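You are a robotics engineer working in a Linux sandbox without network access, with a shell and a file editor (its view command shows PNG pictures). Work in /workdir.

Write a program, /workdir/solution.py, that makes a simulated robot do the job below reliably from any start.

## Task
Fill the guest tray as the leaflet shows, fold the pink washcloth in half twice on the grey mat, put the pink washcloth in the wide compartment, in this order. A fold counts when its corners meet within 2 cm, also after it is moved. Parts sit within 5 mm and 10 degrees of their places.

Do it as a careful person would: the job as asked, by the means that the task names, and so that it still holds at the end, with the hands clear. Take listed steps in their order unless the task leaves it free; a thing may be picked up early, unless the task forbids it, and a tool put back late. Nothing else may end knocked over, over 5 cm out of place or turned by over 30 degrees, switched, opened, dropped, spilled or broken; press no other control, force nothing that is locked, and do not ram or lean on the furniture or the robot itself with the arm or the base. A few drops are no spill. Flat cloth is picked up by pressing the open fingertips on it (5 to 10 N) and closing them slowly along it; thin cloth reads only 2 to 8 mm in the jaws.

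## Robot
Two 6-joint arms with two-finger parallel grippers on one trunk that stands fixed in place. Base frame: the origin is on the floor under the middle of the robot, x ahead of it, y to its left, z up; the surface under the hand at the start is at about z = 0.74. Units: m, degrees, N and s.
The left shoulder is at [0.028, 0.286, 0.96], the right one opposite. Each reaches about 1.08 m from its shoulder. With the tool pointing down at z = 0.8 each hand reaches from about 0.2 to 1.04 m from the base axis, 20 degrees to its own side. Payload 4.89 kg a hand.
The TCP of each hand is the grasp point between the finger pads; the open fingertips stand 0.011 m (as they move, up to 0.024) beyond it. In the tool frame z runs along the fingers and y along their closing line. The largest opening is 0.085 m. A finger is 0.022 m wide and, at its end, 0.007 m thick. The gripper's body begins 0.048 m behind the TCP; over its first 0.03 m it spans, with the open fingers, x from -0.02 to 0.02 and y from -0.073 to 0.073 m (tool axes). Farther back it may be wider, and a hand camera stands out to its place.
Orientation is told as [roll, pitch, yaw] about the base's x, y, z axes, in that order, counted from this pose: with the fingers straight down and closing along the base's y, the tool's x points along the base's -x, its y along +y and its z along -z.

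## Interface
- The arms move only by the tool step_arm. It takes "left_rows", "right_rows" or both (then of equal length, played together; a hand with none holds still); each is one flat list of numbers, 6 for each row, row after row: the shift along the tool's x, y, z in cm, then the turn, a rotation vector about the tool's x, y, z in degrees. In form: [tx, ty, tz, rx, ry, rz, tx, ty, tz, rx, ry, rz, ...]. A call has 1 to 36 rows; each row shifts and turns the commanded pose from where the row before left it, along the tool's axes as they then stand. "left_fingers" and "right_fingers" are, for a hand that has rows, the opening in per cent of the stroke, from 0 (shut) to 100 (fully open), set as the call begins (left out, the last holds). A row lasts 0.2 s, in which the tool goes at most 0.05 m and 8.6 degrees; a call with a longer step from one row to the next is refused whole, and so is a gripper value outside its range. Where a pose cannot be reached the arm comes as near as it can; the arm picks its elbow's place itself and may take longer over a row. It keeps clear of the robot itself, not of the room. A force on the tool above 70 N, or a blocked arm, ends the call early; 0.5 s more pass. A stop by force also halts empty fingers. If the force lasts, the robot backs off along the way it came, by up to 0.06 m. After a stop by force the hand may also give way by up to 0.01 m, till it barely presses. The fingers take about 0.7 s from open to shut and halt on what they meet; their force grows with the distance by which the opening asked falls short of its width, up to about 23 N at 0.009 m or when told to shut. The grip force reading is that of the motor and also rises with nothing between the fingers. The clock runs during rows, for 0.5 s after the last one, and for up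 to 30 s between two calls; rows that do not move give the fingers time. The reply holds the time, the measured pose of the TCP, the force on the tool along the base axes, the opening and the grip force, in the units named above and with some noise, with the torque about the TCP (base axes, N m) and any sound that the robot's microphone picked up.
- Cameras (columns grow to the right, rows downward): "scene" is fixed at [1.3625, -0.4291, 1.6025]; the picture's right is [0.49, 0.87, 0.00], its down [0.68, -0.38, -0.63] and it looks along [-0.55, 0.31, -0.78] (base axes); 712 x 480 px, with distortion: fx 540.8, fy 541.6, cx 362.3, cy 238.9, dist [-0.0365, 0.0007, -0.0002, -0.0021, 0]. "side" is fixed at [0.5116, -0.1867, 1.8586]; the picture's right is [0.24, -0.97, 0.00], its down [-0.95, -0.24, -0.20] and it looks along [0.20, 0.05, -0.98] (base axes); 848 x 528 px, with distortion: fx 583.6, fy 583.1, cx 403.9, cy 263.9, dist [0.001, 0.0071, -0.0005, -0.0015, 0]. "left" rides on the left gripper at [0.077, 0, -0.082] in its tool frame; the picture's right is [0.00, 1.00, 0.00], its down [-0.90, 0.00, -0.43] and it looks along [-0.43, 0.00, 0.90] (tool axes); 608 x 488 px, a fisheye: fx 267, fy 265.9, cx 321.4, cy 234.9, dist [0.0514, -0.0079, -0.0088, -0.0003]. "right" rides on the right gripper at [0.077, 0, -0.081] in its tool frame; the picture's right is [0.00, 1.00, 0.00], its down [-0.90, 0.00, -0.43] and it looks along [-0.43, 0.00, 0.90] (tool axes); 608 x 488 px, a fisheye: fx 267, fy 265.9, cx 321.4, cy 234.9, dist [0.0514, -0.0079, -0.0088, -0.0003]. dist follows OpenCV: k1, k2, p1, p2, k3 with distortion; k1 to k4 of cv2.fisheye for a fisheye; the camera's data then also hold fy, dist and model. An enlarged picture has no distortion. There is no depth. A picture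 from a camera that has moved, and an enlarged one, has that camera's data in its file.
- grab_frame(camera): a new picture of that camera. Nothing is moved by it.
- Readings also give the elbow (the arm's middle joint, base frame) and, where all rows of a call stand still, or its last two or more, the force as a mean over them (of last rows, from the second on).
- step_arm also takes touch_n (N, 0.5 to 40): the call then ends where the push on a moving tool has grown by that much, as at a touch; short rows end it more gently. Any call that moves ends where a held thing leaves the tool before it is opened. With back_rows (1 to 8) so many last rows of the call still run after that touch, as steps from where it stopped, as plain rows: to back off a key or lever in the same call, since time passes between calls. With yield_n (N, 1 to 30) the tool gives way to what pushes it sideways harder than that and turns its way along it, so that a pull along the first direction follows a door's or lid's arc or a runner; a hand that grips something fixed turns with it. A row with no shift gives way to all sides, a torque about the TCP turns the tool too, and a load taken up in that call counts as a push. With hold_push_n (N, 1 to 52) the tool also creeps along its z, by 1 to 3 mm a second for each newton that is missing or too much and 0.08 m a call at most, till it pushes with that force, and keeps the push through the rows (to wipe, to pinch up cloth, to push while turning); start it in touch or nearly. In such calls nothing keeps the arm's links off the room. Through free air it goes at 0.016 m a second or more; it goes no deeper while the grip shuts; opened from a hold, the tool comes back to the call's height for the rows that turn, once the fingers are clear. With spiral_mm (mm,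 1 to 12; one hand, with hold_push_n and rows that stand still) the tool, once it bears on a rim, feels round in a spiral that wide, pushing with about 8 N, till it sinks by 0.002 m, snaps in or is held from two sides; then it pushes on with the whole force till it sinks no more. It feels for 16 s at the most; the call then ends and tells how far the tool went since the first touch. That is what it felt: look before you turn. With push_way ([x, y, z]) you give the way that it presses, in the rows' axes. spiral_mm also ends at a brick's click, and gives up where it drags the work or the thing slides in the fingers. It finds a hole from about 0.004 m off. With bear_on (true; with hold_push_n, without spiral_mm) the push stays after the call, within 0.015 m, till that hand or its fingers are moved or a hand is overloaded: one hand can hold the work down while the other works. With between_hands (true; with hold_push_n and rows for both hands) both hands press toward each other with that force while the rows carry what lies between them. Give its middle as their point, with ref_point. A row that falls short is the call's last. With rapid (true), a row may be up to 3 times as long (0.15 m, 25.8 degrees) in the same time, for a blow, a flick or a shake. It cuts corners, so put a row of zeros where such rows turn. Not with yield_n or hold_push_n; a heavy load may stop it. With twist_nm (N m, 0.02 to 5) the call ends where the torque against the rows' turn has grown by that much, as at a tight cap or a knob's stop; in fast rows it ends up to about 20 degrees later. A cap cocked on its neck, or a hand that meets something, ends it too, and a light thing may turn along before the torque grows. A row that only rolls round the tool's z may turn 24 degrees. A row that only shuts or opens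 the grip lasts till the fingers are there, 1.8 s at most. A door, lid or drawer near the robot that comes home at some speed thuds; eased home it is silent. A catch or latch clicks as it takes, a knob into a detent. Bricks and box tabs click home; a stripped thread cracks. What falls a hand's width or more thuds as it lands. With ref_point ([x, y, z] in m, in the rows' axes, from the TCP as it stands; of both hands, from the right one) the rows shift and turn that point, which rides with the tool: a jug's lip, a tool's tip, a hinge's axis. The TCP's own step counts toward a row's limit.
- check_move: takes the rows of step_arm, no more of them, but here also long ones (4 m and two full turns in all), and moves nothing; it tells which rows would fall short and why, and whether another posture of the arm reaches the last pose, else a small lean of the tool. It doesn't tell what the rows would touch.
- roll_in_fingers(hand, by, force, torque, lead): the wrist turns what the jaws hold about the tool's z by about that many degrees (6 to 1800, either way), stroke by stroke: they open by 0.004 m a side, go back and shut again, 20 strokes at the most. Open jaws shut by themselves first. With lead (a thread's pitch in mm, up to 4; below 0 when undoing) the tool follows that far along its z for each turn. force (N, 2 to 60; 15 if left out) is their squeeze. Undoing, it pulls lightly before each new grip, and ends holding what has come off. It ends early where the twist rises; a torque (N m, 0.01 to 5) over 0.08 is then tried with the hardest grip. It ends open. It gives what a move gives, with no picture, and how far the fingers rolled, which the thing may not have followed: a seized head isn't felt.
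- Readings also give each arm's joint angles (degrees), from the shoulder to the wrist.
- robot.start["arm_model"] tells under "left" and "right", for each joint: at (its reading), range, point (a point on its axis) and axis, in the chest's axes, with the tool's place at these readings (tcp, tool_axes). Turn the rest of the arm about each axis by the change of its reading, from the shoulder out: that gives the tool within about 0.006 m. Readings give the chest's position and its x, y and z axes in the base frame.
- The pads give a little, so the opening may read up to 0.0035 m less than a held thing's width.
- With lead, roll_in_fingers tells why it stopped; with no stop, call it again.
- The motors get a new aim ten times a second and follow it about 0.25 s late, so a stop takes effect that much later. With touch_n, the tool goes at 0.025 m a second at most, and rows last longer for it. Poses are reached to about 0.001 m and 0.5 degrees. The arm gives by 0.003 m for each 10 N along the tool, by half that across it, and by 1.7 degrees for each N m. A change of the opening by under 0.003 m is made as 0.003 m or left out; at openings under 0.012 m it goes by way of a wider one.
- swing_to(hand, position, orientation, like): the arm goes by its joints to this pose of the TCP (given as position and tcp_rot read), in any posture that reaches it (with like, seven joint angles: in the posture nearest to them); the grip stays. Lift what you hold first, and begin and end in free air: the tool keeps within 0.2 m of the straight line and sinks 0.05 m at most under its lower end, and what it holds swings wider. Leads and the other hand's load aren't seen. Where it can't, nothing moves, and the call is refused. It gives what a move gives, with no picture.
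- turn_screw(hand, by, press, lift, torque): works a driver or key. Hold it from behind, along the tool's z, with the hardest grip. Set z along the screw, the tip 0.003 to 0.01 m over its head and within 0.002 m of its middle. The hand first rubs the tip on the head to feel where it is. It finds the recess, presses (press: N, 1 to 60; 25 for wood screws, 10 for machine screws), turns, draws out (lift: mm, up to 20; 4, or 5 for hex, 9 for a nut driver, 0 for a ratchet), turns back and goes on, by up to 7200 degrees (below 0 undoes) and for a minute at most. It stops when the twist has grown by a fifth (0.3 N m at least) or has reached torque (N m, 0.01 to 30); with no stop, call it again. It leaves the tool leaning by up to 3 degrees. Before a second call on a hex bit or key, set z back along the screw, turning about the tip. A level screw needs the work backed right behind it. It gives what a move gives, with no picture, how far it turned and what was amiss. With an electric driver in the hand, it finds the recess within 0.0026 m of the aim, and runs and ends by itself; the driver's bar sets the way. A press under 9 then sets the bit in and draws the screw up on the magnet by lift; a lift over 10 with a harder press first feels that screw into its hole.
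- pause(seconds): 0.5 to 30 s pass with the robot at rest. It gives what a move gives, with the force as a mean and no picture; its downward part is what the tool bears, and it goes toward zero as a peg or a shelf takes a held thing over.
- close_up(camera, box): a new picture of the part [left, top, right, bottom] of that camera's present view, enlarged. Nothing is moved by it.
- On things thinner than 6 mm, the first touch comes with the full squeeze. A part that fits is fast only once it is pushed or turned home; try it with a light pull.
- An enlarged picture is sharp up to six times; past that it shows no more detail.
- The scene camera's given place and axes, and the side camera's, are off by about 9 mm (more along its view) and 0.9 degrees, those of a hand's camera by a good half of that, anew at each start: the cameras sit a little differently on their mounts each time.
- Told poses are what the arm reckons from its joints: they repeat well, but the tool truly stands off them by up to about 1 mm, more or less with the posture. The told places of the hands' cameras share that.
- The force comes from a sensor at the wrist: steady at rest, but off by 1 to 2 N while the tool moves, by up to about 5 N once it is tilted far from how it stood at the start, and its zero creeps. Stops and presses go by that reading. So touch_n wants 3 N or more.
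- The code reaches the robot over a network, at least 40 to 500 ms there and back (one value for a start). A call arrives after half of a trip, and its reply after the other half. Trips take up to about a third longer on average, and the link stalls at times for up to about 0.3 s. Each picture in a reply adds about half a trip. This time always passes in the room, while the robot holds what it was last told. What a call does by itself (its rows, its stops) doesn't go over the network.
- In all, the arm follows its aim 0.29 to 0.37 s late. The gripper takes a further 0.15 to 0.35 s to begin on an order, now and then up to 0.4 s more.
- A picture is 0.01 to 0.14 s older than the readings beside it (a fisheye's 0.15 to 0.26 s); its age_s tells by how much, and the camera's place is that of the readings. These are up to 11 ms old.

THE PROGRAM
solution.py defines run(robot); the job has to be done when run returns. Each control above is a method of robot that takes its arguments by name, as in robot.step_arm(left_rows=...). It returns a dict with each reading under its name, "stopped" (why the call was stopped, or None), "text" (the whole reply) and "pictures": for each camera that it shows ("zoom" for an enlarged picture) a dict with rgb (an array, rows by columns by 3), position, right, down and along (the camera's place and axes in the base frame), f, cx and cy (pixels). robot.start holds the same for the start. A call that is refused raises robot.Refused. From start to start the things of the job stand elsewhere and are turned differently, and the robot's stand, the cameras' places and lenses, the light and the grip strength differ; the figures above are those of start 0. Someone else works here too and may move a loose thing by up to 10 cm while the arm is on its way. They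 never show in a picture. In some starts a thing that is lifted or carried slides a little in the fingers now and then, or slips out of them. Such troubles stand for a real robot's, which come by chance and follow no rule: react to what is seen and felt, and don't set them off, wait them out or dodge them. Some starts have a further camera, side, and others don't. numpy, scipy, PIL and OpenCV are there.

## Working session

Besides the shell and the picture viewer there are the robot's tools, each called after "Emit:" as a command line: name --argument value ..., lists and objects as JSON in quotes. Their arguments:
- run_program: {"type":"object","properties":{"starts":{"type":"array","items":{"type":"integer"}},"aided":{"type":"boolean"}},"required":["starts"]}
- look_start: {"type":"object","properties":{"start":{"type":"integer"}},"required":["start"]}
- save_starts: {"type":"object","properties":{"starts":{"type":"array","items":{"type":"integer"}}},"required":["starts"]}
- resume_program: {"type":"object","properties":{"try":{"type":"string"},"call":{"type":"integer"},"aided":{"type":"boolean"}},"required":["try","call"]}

Start 0 reads:
t: 0.0
left_position: [0.6631, 0.1396, 1.0003]
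left_tcp_rot: [0.0, 0.0, 0.0]
left_wrist_force: [0.0, 0.0, 0.0]
left_ft_torque: [0.0, 0.0, 0.0]
left_opening: 0.0853
left_finger_force: 0.0
left_joint angles: [13.3, 24.2, 0.0, 81.4, 105.6, 90.0, 13.3]
left_elbow: [0.2281, 0.3729, 1.3478]
right_position: [0.6584, -0.4501, 1.0433]
right_tcp_rot: [0.0, 0.0, -0.1]
right_wrist_force: [0.0, 0.0, 0.0]
right_ft_torque: [0.0, 0.0, 0.0]
right_opening: 0.0853
right_finger_force: 0.1
right_joint angles: [-15.8, 13.9, 0.0, 89.0, 102.9, 89.9, -15.8]
right_elbow: [0.1601, -0.4411, 1.373]
chest position: [0.0001, -0.0, 0.9599]
chest axes: [[1.0, 0.0, 0.0], [0.0, 1.0, 0.0], [0.0, 0.0, 1.0]]
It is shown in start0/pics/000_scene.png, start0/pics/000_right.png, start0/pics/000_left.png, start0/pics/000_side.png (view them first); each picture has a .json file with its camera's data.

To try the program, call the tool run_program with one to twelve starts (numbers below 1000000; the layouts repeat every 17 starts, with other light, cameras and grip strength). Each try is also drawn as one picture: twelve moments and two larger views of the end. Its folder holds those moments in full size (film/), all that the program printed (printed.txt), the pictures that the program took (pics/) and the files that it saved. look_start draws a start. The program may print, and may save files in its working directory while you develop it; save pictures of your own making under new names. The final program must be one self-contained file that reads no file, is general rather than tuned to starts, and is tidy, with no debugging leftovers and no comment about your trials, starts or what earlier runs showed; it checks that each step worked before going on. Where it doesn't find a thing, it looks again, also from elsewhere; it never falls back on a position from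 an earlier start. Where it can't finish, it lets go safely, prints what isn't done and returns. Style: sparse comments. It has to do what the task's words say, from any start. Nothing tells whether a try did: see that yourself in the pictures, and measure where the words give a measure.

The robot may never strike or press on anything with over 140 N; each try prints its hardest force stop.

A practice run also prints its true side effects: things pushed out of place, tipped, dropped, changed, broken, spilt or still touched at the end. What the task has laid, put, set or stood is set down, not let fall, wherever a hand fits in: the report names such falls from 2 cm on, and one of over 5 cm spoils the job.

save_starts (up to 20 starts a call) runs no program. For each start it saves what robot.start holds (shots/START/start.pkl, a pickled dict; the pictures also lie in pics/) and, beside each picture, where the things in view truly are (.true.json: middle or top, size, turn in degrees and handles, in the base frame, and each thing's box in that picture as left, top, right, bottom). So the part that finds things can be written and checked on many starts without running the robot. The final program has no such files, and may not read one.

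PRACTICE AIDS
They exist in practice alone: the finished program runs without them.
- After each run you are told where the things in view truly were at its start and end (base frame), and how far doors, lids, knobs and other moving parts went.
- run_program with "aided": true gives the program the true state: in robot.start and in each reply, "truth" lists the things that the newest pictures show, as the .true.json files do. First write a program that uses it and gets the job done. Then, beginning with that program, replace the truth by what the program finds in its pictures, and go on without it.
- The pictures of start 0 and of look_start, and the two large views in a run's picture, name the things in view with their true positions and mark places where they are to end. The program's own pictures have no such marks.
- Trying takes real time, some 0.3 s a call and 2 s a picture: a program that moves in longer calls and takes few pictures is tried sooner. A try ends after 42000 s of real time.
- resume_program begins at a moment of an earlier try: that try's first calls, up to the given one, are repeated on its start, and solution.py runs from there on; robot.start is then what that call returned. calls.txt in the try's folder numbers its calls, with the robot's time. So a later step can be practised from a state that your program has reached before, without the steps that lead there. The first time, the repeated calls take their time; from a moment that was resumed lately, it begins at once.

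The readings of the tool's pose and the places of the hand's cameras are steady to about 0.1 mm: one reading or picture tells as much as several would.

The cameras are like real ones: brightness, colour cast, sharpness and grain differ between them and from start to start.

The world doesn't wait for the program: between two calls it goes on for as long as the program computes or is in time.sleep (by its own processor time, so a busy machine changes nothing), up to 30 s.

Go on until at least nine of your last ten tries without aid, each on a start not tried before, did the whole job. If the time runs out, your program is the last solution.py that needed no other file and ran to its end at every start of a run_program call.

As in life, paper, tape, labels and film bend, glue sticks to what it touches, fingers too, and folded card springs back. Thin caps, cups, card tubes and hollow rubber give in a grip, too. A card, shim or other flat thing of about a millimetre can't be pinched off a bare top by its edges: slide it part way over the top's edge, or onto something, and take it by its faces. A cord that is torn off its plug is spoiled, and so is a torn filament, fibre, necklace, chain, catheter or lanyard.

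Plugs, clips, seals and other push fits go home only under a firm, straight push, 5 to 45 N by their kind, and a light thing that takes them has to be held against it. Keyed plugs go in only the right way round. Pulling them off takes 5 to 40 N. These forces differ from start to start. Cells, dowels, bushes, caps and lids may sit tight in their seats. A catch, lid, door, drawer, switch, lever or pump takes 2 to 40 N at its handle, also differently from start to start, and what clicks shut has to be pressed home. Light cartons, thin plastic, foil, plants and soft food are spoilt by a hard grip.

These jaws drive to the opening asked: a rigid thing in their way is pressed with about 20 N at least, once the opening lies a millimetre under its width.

```bash
cd /workdir; ls -laR . | head -50; cat start0/pics/*.json; nproc; free -g; python3 -c "import cv2, numpy, scipy; print(cv2.__version__, numpy.__version__, scipy.__version__)"; pip list 2>/dev/null
```

```text
.:
total 16
drwxr-xr-x  4 agent agent 4096 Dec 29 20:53 .
drwxr-xr-x 22 root  root  4096 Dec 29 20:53 ..
drwxr-xr-x  2 agent agent 4096 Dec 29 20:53 pics
drwxr-xr-x  3 agent agent 4096 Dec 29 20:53 start0

./pics:
total 8
drwxr-xr-x 2 agent agent 4096 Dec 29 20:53 .
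drwxr-xr-x 4 agent agent 4096 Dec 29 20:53 ..

./start0:
total 12
drwxr-xr-x 3 agent agent 4096 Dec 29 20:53 .
drwxr-xr-x 4 agent agent 4096 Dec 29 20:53 ..
drwxr-xr-x 2 agent agent 4096 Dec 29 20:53 pics

./start0/pics:
total 1976
drwxr-xr-x 2 agent agent   4096 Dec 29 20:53 .
drwxr-xr-x 3 agent agent   4096 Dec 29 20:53 ..
-rw-r--r-- 1 agent agent    275 Jan  1  1970 000_left.json
-rw-r--r-- 1 agent agent 381330 Jan  1  1970 000_left.png
-rw-r--r-- 1 agent agent    274 Jan  1  1970 000_right.json
-rw-r--r-- 1 agent agent 450272 Jan  1  1970 000_right.png
-rw-r--r-- 1 agent agent    277 Jan  1  1970 000_scene.json
-rw-r--r-- 1 agent agent 561446 Jan  1  1970 000_scene.png
-rw-r--r-- 1 agent agent    274 Jan  1  1970 000_side.json
-rw-r--r-- 1 agent agent 597873 Jan  1  1970 000_side.png
{"position": [0.5853, 0.1393, 1.0821], "right": [-0.0005, 1.0, -0.0012], "down": [0.9024, 0.0009, 0.4309], "along": [0.4309, -0.0008, -0.9024], "f": 267.0, "cx": 321.4, "cy": 234.9, "fy": 265.9, "dist": [0.0514, -0.0079, -0.0088, -0.0003], "model": "fisheye", "age_s": 0.207}{"position": [0.5816, -0.451, 1.1241], "right": [0.0007, 1.0, -0.0007], "down": [0.9021, -0.0004, 0.4315], "along": [0.4315, -0.0009, -0.9021], "f": 267.0, "cx": 321.4, "cy": 234.9, "fy": 265.9, "dist": [0.0514, -0.0079, -0.0088, -0.0003], "model": "fisheye", "age_s": 0.19}{"position": [1.3625, -0.4291, 1.6025], "right": [0.4906, 0.8714, 0.0], "down": [0.677, -0.3812, -0.6296], "along": [-0.5486, 0.3089, -0.7769], "f": 540.8, "cx": 362.3, "cy": 238.9, "fy": 541.6, "dist": [-0.0365, 0.0007, -0.0002, -0.0021, 0], "model": "radial", "age_s": 0.032}{"position": [0.5116, -0.1867, 1.8586], "right": [0.2433, -0.9699, 0.0], "down": [-0.9495, -0.2382, -0.204], "along": [0.1979, 0.0497, -0.979], "f": 583.6, "cx": 403.9, "cy": 263.9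, "fy": 583.1, "dist": [0.001, 0.0071, -0.0005, -0.0015, 0], "model": "radial", "age_s": 0.05}2
               total        used        free      shared  buff/cache   available
Mem:               3           0           3           0           0           3
Swap:              0           0           0
4.12.0 2.3.5 1.16.1
```

View /workdir/start0/pics/000_scene.png

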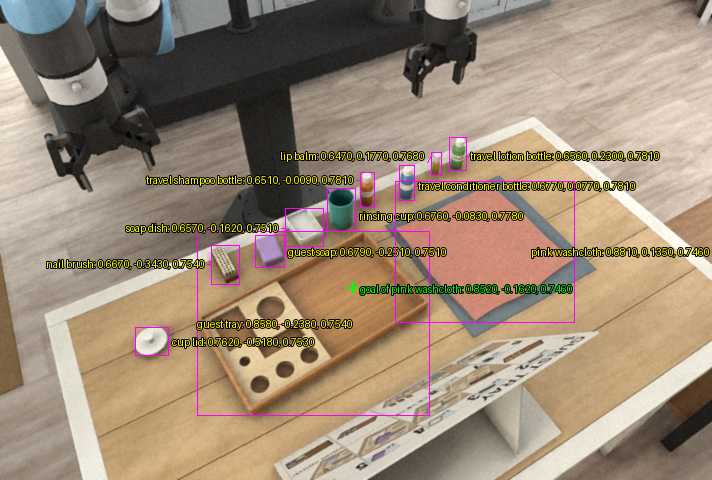

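View /workdir/start0/pics/000_side.png

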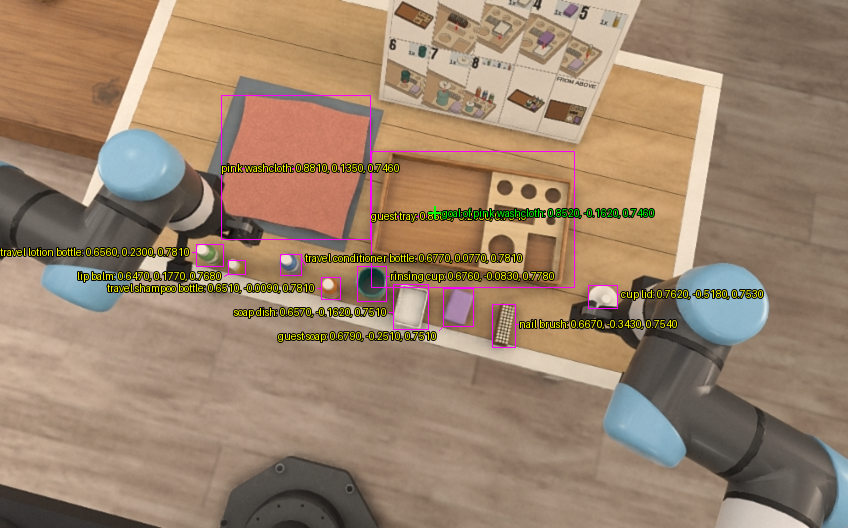

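View /workdir/start0/pics/000_left.png

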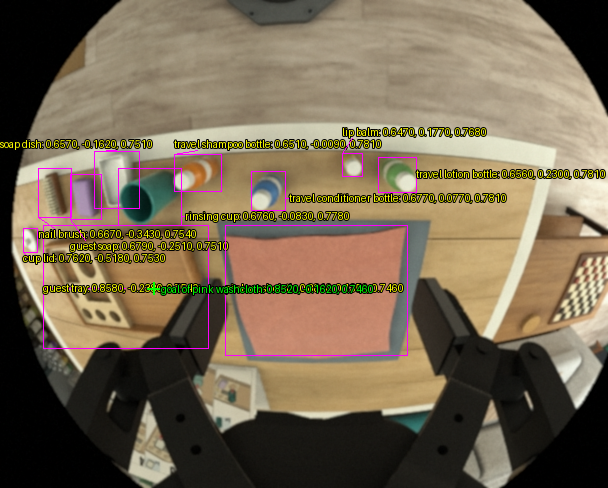

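View /workdir/start0/pics/000_right.png

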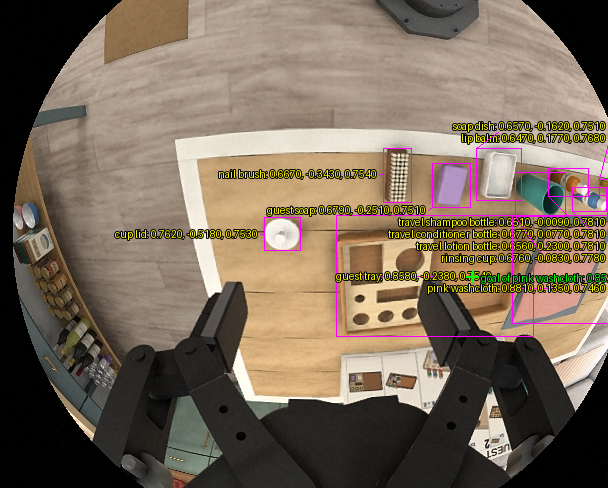

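Emit:
save_starts --starts '[0,1,2,3,4,5,6,7,8,9,10,11,12,13,14,15,16]'

```text
shots/0: start.pkl, pics/000_scene.true.json, pics/000_right.true.json, pics/000_left.true.json, pics/000_side.true.json
shots/1: start.pkl, pics/000_scene.true.json, pics/000_right.true.json, pics/000_left.true.json, pics/000_side.true.json
shots/2: start.pkl, pics/000_scene.true.json, pics/000_right.true.json, pics/000_left.true.json, pics/000_side.true.json
shots/3: start.pkl, pics/000_scene.true.json, pics/000_right.true.json, pics/000_left.true.json, pics/000_side.true.json
shots/4: start.pkl, pics/000_scene.true.json, pics/000_right.true.json, pics/000_left.true.json, pics/000_side.true.json
shots/5: start.pkl, pics/000_scene.true.json, pics/000_right.true.json, pics/000_left.true.json, pics/000_side.true.json
shots/6: start.pkl, pics/000_scene.true.json, pics/000_right.true.json, pics/000_left.true.json, pics/000_side.true.json
shots/7: start.pkl, pics/000_scene.true.json, pics/000_right.true.json, pics/000_left.true.json, pics/000_side.true.json
shots/8: start.pkl, pics/000_scene.true.json, pics/000_right.true.json, pics/000_left.true.json, pics/000_side.true.json
shots/9: start.pkl, pics/000_scene.true.json, pics/000_right.true.json, pics/000_left.true.json, pics/000_side.true.json
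shots/10: start.pkl, pics/000_scene.true.json, pics/000_right.true.json, pics/000_left.true.json, pics/000_side.true.json
shots/11: start.pkl, pics/000_scene.true.json, pics/000_right.true.json, pics/000_left.true.json, pics/000_side.true.json
shots/12: start.pkl, pics/000_scene.true.json, pics/000_right.true.json, pics/000_left.true.json, pics/000_side.true.json
shots/13: start.pkl, pics/000_scene.true.json, pics/000_right.true.json, pics/000_left.true.json, pics/000_side.true.json
shots/14: start.pkl, pics/000_scene.true.json, pics/000_right.true.json, pics/000_left.true.json, pics/000_side.true.json
shots/15: start.pkl, pics/000_scene.true.json, pics/000_right.true.json, pics/000_left.true.json, pics/000_side.true.json
shots/16: start.pkl, pics/000_scene.true.json, pics/000_right.true.json, pics/000_left.true.json, pics/000_side.true.json
```

```bash
cd /workdir; ls -R shots | head -40; cat shots/0/pics/000_scene.true.json; python3 -c "
import pickle
d=pickle.load(open('shots/0/start.pkl','rb'))
for k,v in d.items():
    if k!='pictures': print(k,':',v)
for k,v in d['pictures'].items(): print(k,{a:(b if a!='rgb' else b.shape) for a,b in v.items()})
"
```

```text
shots:
0
1
10
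11
12
13
14
15
16
2
3
4
5
6
7
8
9

shots/0:
pics
start.pkl

shots/0/pics:
000_left.json
000_left.png
000_left.true.json
000_right.json
000_right.png
000_right.true.json
000_scene.json
000_scene.png
000_scene.true.json
000_side.json
000_side.png
000_side.true.json

shots/1:
pics
start.pkl
{"time_s": 0.0, "things": [{"name": "guest tray", "centre": [0.858, -0.238, 0.754], "size": [0.37, 0.214, 0.028], "yaw": -85.0, "tilt": 0, "foot_top_z": [0.74, 0.768], "box": [197, 231, 429, 415]}, {"name": "travel shampoo bottle", "centre": [0.651, -0.009, 0.781], "size": [0.03, 0.03, 0.082], "yaw": -52.0, "tilt": 0, "foot_top_z": [0.74, 0.822], "box": [360, 172, 374, 207]}, {"name": "travel conditioner bottle", "centre": [0.677, 0.077, 0.781], "size": [0.03, 0.03, 0.082], "yaw": -32.0, "tilt": 0, "foot_top_z": [0.74, 0.822], "box": [399, 165, 414, 200]}, {"name": "travel lotion bottle", "centre": [0.656, 0.23, 0.781], "size": [0.03, 0.03, 0.082], "yaw": 52.0, "tilt": 0, "foot_top_z": [0.74, 0.822], "box": [449, 137, 466, 170]}, {"name": "nail brush", "centre": [0.667, -0.343, 0.754], "size": [0.08, 0.028, 0.028], "yaw": 1.0, "tilt": 0, "foot_top_z": [0.74, 0.768], "box": [211, 245, 239, 284]}, {"name": "lip balm", "centre": [0.647, 0.177, 0.768], "size": [0.017, 0.017, 0.056], "yaw": 144.0, "tilt": 0, "foot_top_z": [0.74, 0.796], "box": [431, 152, 441, 175]}, {"name": "rinsing cup", "centre": [0.676, -0.083, 0.778], "size": [0.055, 0.054, 0.075], "yaw": -66.0, "tilt": 0, "foot_top_z": [0.74, 0.815], "box": [327, 188, 355, 231]}, {"name": "soap dish", "centre": [0.657, -0.162, 0.751], "size": [0.054, 0.076, 0.022], "yaw": -89.0, "tilt": 0, "foot_top_z": [0.74, 0.762], "box": [285, 208, 323, 246]}, {"name": "guest soap", "centre": [0.679, -0.251, 0.751], "size": [0.042, 0.064, 0.022], "yaw":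 -96.0, "tilt": 0, "foot_top_z": [0.74, 0.762], "box": [255, 235, 284, 267]}, {"name": "cup lid", "centre": [0.762, -0.518, 0.753], "size": [0.056, 0.056, 0.027], "yaw": -50.0, "tilt": 0, "foot_top_z": [0.74, 0.767], "box": [135, 327, 168, 355]}, {"name": "pink washcloth", "centre": [0.881, 0.135, 0.746], "corners": [[1.0, 0.273, 0.746], [0.737, 0.261, 0.746], [0.753, 0.001, 0.746], [1.015, 0.013, 0.746]], "top_z": 0.749, "own_corners": [[0.737, 0.261, 0.746], [0.753, 0.001, 0.746], [1.015, 0.013, 0.746], [1.0, 0.273, 0.746]], "lies_open": 1.0, "box": [395, 181, 574, 322]}, {"name": "grey mat", "top": [0.885, 0.145, 0.743], "size": [0.308, 0.308], "yaw": -90.0}, {"name": "wide compartment", "top": [0.852, -0.162, 0.746], "size": [0.198, 0.194], "yaw": -85.0}]}stopped : None
text : t: 0.0
left_position: [0.6631, 0.1396, 1.0003]
left_tcp_rot: [0.0, 0.0, 0.0]
left_wrist_force: [0.0, 0.0, 0.0]
left_ft_torque: [0.0, 0.0, 0.0]
left_opening: 0.0853
left_finger_force: 0.0
left_joint angles: [13.3, 24.2, 0.0, 81.4, 105.6, 90.0, 13.3]
left_elbow: [0.2281, 0.3729, 1.3478]
right_position: [0.6584, -0.4501, 1.0433]
right_tcp_rot: [0.0, 0.0, -0.1]
right_wrist_force: [0.0, 0.0, 0.0]
right_ft_torque: [0.0, 0.0, 0.0]
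right_opening: 0.0853
right_finger_force: 0.1
right_joint angles: [-15.8, 13.9, 0.0, 89.0, 102.9, 89.9, -15.8]
right_elbow: [0.1601, -0.4411, 1.373]
chest position: [0.0001, -0.0, 0.9599]
chest axes: [[1.0, 0.0, 0.0], [0.0, 1.0, 0.0], [0.0, 0.0, 1.0]]
t : 0.0
left_position : [0.6631, 0.1396, 1.0003]
left_tcp_rot : [0.0, 0.0, 0.0]
left_wrist_force : [0.0, 0.0, 0.0]
left_ft_torque : [0.0, 0.0, 0.0]
left_opening : 0.0853
left_finger_force : 0.0
left_joint angles : [13.3, 24.2, 0.0, 81.4, 105.6, 90.0, 13.3]
left_elbow : [0.2281, 0.3729, 1.3478]
right_position : [0.6584, -0.4501, 1.0433]
right_tcp_rot : [0.0, 0.0, -0.1]
right_wrist_force : [0.0, 0.0, 0.0]
right_ft_torque : [0.0, 0.0, 0.0]
right_opening : 0.0853
right_finger_force : 0.1
right_joint angles : [-15.8, 13.9, 0.0, 89.0, 102.9, 89.9, -15.8]
right_elbow : [0.1601, -0.4411, 1.373]
chest position : [0.0001, -0.0, 0.9599]
chest axes : [[1.0, 0.0, 0.0], [0.0, 1.0, 0.0], [0.0, 0.0, 1.0]]
arm_model : {'left': {'at': [13.33, 24.16, 0.0, 81.42, 105.58, 90.04, 13.31], 'range': [[-170.0, 170.0], [-95.0, 112.0], [0.0, 0.0], [2.0, 164.0], [-66.0, 273.0], [-170.0, 170.0], [-175.0, 175.0]], 'point': [[0.06, 0.42, 0.0], [0.0282, 0.2857, 0.0], [0.0282, 0.2857, 0.0], [0.2276, 0.3731, 0.3878], [0.5951, 0.286, 0.2825], [0.5658, 0.1624, 0.2825], [0.6631, 0.1394, 0.1825]], 'axis': [[0.0, 0.0, -1.0], [0.2306, 0.973, 0.0], [0.0, 0.0, 0.0], [0.2306, 0.973, 0.0], [-0.2306, -0.973, 0.0], [0.973, -0.2306, -0.0001], [-0.0001, -0.0006, 1.0]], 'slides': [False, False, False, False, False, False, False], 'tcp': [0.6631, 0.1395, 0.0404], 'tool_axes': [[-1.0, 0.0003, -0.0001], [0.0003, 1.0, 0.0006], [0.0001, 0.0006, -1.0]]}, 'right': {'at': [-15.84, 13.86, 0.0, 89.03, 102.9, 89.95, -15.76], 'range': [[-170.0, 170.0], [-95.0, 112.0], [0.0, 0.0], [2.0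, 164.0], [-66.0, 273.0], [-170.0, 170.0], [-175.0, 175.0]], 'point': [[0.06, -0.42, 0.0], [0.0977, -0.2872, 0.0], [0.0977, -0.2872, 0.0], [0.1599, -0.4411, 0.4126], [0.5275, -0.5454, 0.3252], [0.5621, -0.4232, 0.3252], [0.6584, -0.4504, 0.2252]], 'axis': [[0.0, 0.0, 1.0], [0.273, 0.962, 0.0], [0.0, 0.0, 0.0], [0.273, 0.962, 0.0], [-0.273, -0.962, 0.0], [-0.962, 0.273, -0.0002], [0.0005, 0.0008, -1.0]], 'slides': [False, False, False, False, False, False, False], 'tcp': [0.6585, -0.4503, 0.0832], 'tool_axes': [[-1.0, 0.0014, -0.0005], [0.0014, 1.0, 0.0008], [0.0005, 0.0008, -1.0]]}}
scene {'position': array([ 1.3625, -0.4291,  1.6025]), 'right': array([0.4906, 0.8714, 0.    ]), 'down': array([ 0.677 , -0.3812, -0.6296]), 'along': array([-0.5486,  0.3089, -0.7769]), 'f': 540.8, 'cx': 362.3, 'cy': 238.9, 'fy': 541.6, 'dist': array([-0.0365,  0.0007, -0.0002, -0.0021,  0.    ]), 'model': 'radial', 'age_s': 0.032, 'rgb': (480, 712, 3)}
right {'position': array([ 0.5816, -0.451 ,  1.1241]), 'right': array([ 7.e-04,  1.e+00, -7.e-04]), 'down': array([ 9.021e-01, -4.000e-04,  4.315e-01]), 'along': array([ 4.315e-01, -9.000e-04, -9.021e-01]), 'f': 267.0, 'cx': 321.4, 'cy': 234.9, 'fy': 265.9, 'dist': array([ 0.0514, -0.0079, -0.0088, -0.0003]), 'model': 'fisheye', 'age_s': 0.19, 'rgb': (488, 608, 3)}
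left {'position': array([0.5853, 0.1393, 1.0821]), 'right': array([-5.0e-04,  1.0e+00, -1.2e-03]), 'down': array([9.024e-01, 9.000e-04, 4.309e-01]), 'along': array([ 4.309e-01, -8.000e-04, -9.024e-01]), 'f': 267.0, 'cx': 321.4, 'cy': 234.9, 'fy': 265.9, 'dist': array([ 0.0514, -0.0079, -0.0088, -0.0003]), 'model': 'fisheye', 'age_s': 0.207, 'rgb': (488, 608, 3)}
side {'position': array([ 0.5116, -0.1867,  1.8586]), 'right': array([ 0.2433, -0.9699,  0.    ]), 'down': array([-0.9495, -0.2382, -0.204 ]), 'along': array([ 0.1979,  0.0497, -0.979 ]), 'f': 583.6, 'cx': 403.9, 'cy': 263.9, 'fy': 583.1, 'dist': array([ 0.001 ,  0.0071, -0.0005, -0.0015,  0.    ]), 'model': 'radial', 'age_s': 0.05, 'rgb': (528, 848, 3)}
```

```bash
cd /workdir; mkdir -p v; cat > mont.py <<'EOF'
import pickle, numpy as np, cv2, sys
def load(s): return pickle.load(open(f'shots/{s}/start.pkl','rb'))
for cam in ['scene','side']:
    ims=[]
    for s in range(17):
        d=load(s)
        if cam in d['pictures']:
            im=d['pictures'][cam]['rgb'][:,:,::-1].copy()
            print(s,cam,im.shape,d['pictures'][cam]['position'],d['pictures'][cam]['f'])
            im=cv2.resize(im,(712,480))
            cv2.putText(im,str(s),(10,40),0,1.2,(0,0,255),3)
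            ims.append(im)
    for k in range(0,len(ims),6):
        g=ims[k:k+6]
        while len(g)<6: g.append(np.zeros_like(ims[0]))
        cv2.imwrite(f'v/{cam}_{k//6}.png',np.vstack([np.hstack(g[i:i+2]) for i in (0,2,4)]))
for s in range(17):
    d=load(s); print(s,d['left_position'],d['left_tcp_rot'],d['right_position'],d['right_tcp_rot'],d['chest position'], d['pictures']['left']['rgb'].shape, d['pictures']['left']['f'], d['pictures']['left']['model'])
EOF
python3 mont.py
```

```text
0 scene (480, 712, 3) [ 1.3625 -0.4291  1.6025] 540.8
1 scene (480, 712, 3) [0.9081 0.5291 1.6521] 437.1
2 scene (480, 712, 3) [0.5405 0.3941 1.6341] 499.9
3 scene (480, 712, 3) [0.6149 0.6162 1.5791] 459.6
4 scene (480, 712, 3) [0.3086 0.4072 1.6321] 564.1
5 scene (480, 712, 3) [ 1.0083 -0.7246  1.5391] 534.6
6 scene (480, 712, 3) [0.3647 0.4137 1.669 ] 524.4
7 scene (480, 712, 3) [ 0.1603 -0.653   1.4201] 619.9
8 scene (480, 712, 3) [1.4024 0.0189 1.5793] 547.3
9 scene (480, 712, 3) [ 0.568  -0.8236  1.5438] 556.2
10 scene (480, 712, 3) [ 0.93   -0.7846  1.6053] 458.9
11 scene (480, 712, 3) [ 1.2951 -0.37    1.6103] 494.7
12 scene (480, 712, 3) [ 0.5733 -0.8433  1.5648] 560.3
13 scene (480, 712, 3) [0.2361 0.3406 1.6096] 526.5
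14 scene (480, 712, 3) [0.6492 0.6251 1.6155] 437.0
15 scene (480, 712, 3) [ 0.5603 -0.5593  1.7173] 503.1
16 scene (480, 712, 3) [0.4979 0.5751 1.6221] 526.5
0 side (528, 848, 3) [ 0.5116 -0.1867  1.8586] 583.6
1 side (528, 848, 3) [ 0.3922 -0.1532  2.1796] 732.4
2 side (528, 848, 3) [ 0.6772 -0.1633  1.8352] 532.2
3 side (528, 848, 3) [0.3793 0.2585 2.0999] 732.4
4 side (528, 848, 3) [0.2724 0.0344 2.1378] 732.4
5 side (528, 848, 3) [0.4537 0.2244 1.8   ] 622.8
6 side (528, 848, 3) [ 0.5691 -0.2163  1.8349] 529.6
7 side (528, 848, 3) [ 0.5888 -0.398   1.8059] 558.9
8 side (528, 848, 3) [ 0.6052 -0.3569  1.784 ] 575.4
9 side (528, 848, 3) [0.6424 0.0892 1.822 ] 675.4
10 side (528, 848, 3) [0.1807 0.7247 1.0792] 732.4
11 side (528, 848, 3) [ 0.4945 -0.1546  1.8006] 631.1
12 side (528, 848, 3) [ 0.608  -0.1518  1.8802] 640.6
13 side (528, 848, 3) [ 0.5734 -0.1978  1.8191] 454.5
14 side (528, 848, 3) [0.4048 0.0073 2.156 ] 732.4
15 side (528, 848, 3) [0.5444 0.1177 1.8649] 646.3
16 side (528, 848, 3) [ 0.5634 -0.024   1.852 ] 661.6
0 [0.6631, 0.1396, 1.0003] [0.0, 0.0, 0.0] [0.6584, -0.4501, 1.0433] [0.0, 0.0, -0.1] [0.0001, -0.0, 0.9599] (488, 608, 3) 267.0 fisheye
1 [0.538, 0.158, 1.0384] [0.0, 0.0, 0.0] [0.7005, -0.329, 0.9825] [-0.1, -0.1, 0.0] [0.0001, 0.0, 0.96] (488, 608, 3) 267.0 fisheye
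2 [0.5447, 0.1324, 0.9999] [0.0, 0.0, 0.0] [0.6964, -0.4032, 1.0561] [0.0, 0.0, -0.1] [-0.0, -0.0, 0.96] (488, 608, 3) 267.0 fisheye
3 [0.53, 0.182, 1.0699] [0.0, 0.0, 0.0] [0.6162, -0.3237, 0.9893] [0.0, 0.1, 0.0] [0.0, -0.0001, 0.9601] (488, 608, 3) 267.0 fisheye
4 [0.6627, 0.3111, 1.0685] [0.0, 0.0, 0.0] [0.6623, -0.384, 1.0061] [-0.1, 0.0, 0.0] [0.0, -0.0001, 0.9601] (488, 608, 3) 267.0 fisheye
5 [0.6601, 0.3339, 1.0327] [0.0, -0.1, -0.1] [0.5257, -0.1955, 1.0209] [0.1, 0.0, -0.1] [-0.0, -0.0001, 0.9599] (488, 608, 3) 267.0 fisheye
6 [0.7081, 0.3063, 0.9918] [0.0, 0.0, 0.0] [0.6449, -0.2663, 1.0138] [-0.1, 0.0, 0.0] [0.0, -0.0001, 0.96] (488, 608, 3) 267.0 fisheye
7 [0.5347, 0.1686, 0.9813] [0.0, 0.0, 0.0] [0.5144, -0.2224, 1.0752] [0.0, 0.0, 0.0] [-0.0001, 0.0, 0.96] (488, 608, 3) 267.0 fisheye
8 [0.5952, 0.2049, 1.0542] [0.0, 0.0, 0.0] [0.6228, -0.2694, 0.9848] [0.0, 0.1, 0.0] [0.0002, -0.0, 0.9599] (488, 608, 3) 267.0 fisheye
9 [0.5363, 0.1637, 1.0377] [0.0, 0.0, 0.0] [0.4997, -0.3414, 1.0056] [0.0, 0.0, 0.0] [0.0002, -0.0002, 0.96] (488, 608, 3) 267.0 fisheye
10 [0.6306, 0.2395, 1.0839] [0.0, 0.0, 0.0] [0.6771, -0.4008, 1.0227] [-0.1, 0.0, 0.1] [0.0, 0.0002, 0.9599] (488, 608, 3) 267.0 fisheye
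11 [0.6451, 0.2018, 1.0759] [0.0, 0.0, 0.0] [0.5592, -0.3452, 1.0441] [0.0, 0.0, 0.0] [-0.0003, -0.0002, 0.9601] (488, 608, 3) 267.0 fisheye
12 [0.5772, 0.1586, 1.0045] [0.0, 0.0, 0.0] [0.5835, -0.2987, 1.0187] [0.0, 0.0, 0.0] [0.0, -0.0002, 0.9599] (488, 608, 3) 267.0 fisheye
13 [0.7304, 0.3394, 0.998] [-0.2, 0.0, 0.0] [0.6175, -0.302, 1.0066] [0.0, 0.0, 0.0] [0.0, 0.0001, 0.9601] (488, 608, 3) 267.0 fisheye
14 [0.5947, 0.2085, 1.0376] [0.0, 0.0, 0.0] [0.7058, -0.3536, 1.0152] [-0.1, 0.0, 0.1] [-0.0, 0.0, 0.9602] (488, 608, 3) 267.0 fisheye
15 [0.5828, 0.274, 1.0653] [0.0, 0.0, 0.0] [0.5649, -0.2993, 1.0512] [0.0, 0.0, 0.0] [0.0, -0.0, 0.9602] (488, 608, 3) 267.0 fisheye
16 [0.5304, 0.1825, 1.0184] [0.0, 0.0, 0.0] [0.624, -0.3118, 1.0281] [0.0, 0.0, 0.0] [0.0001, -0.0002, 0.9598] (488, 608, 3) 267.0 fisheye
```

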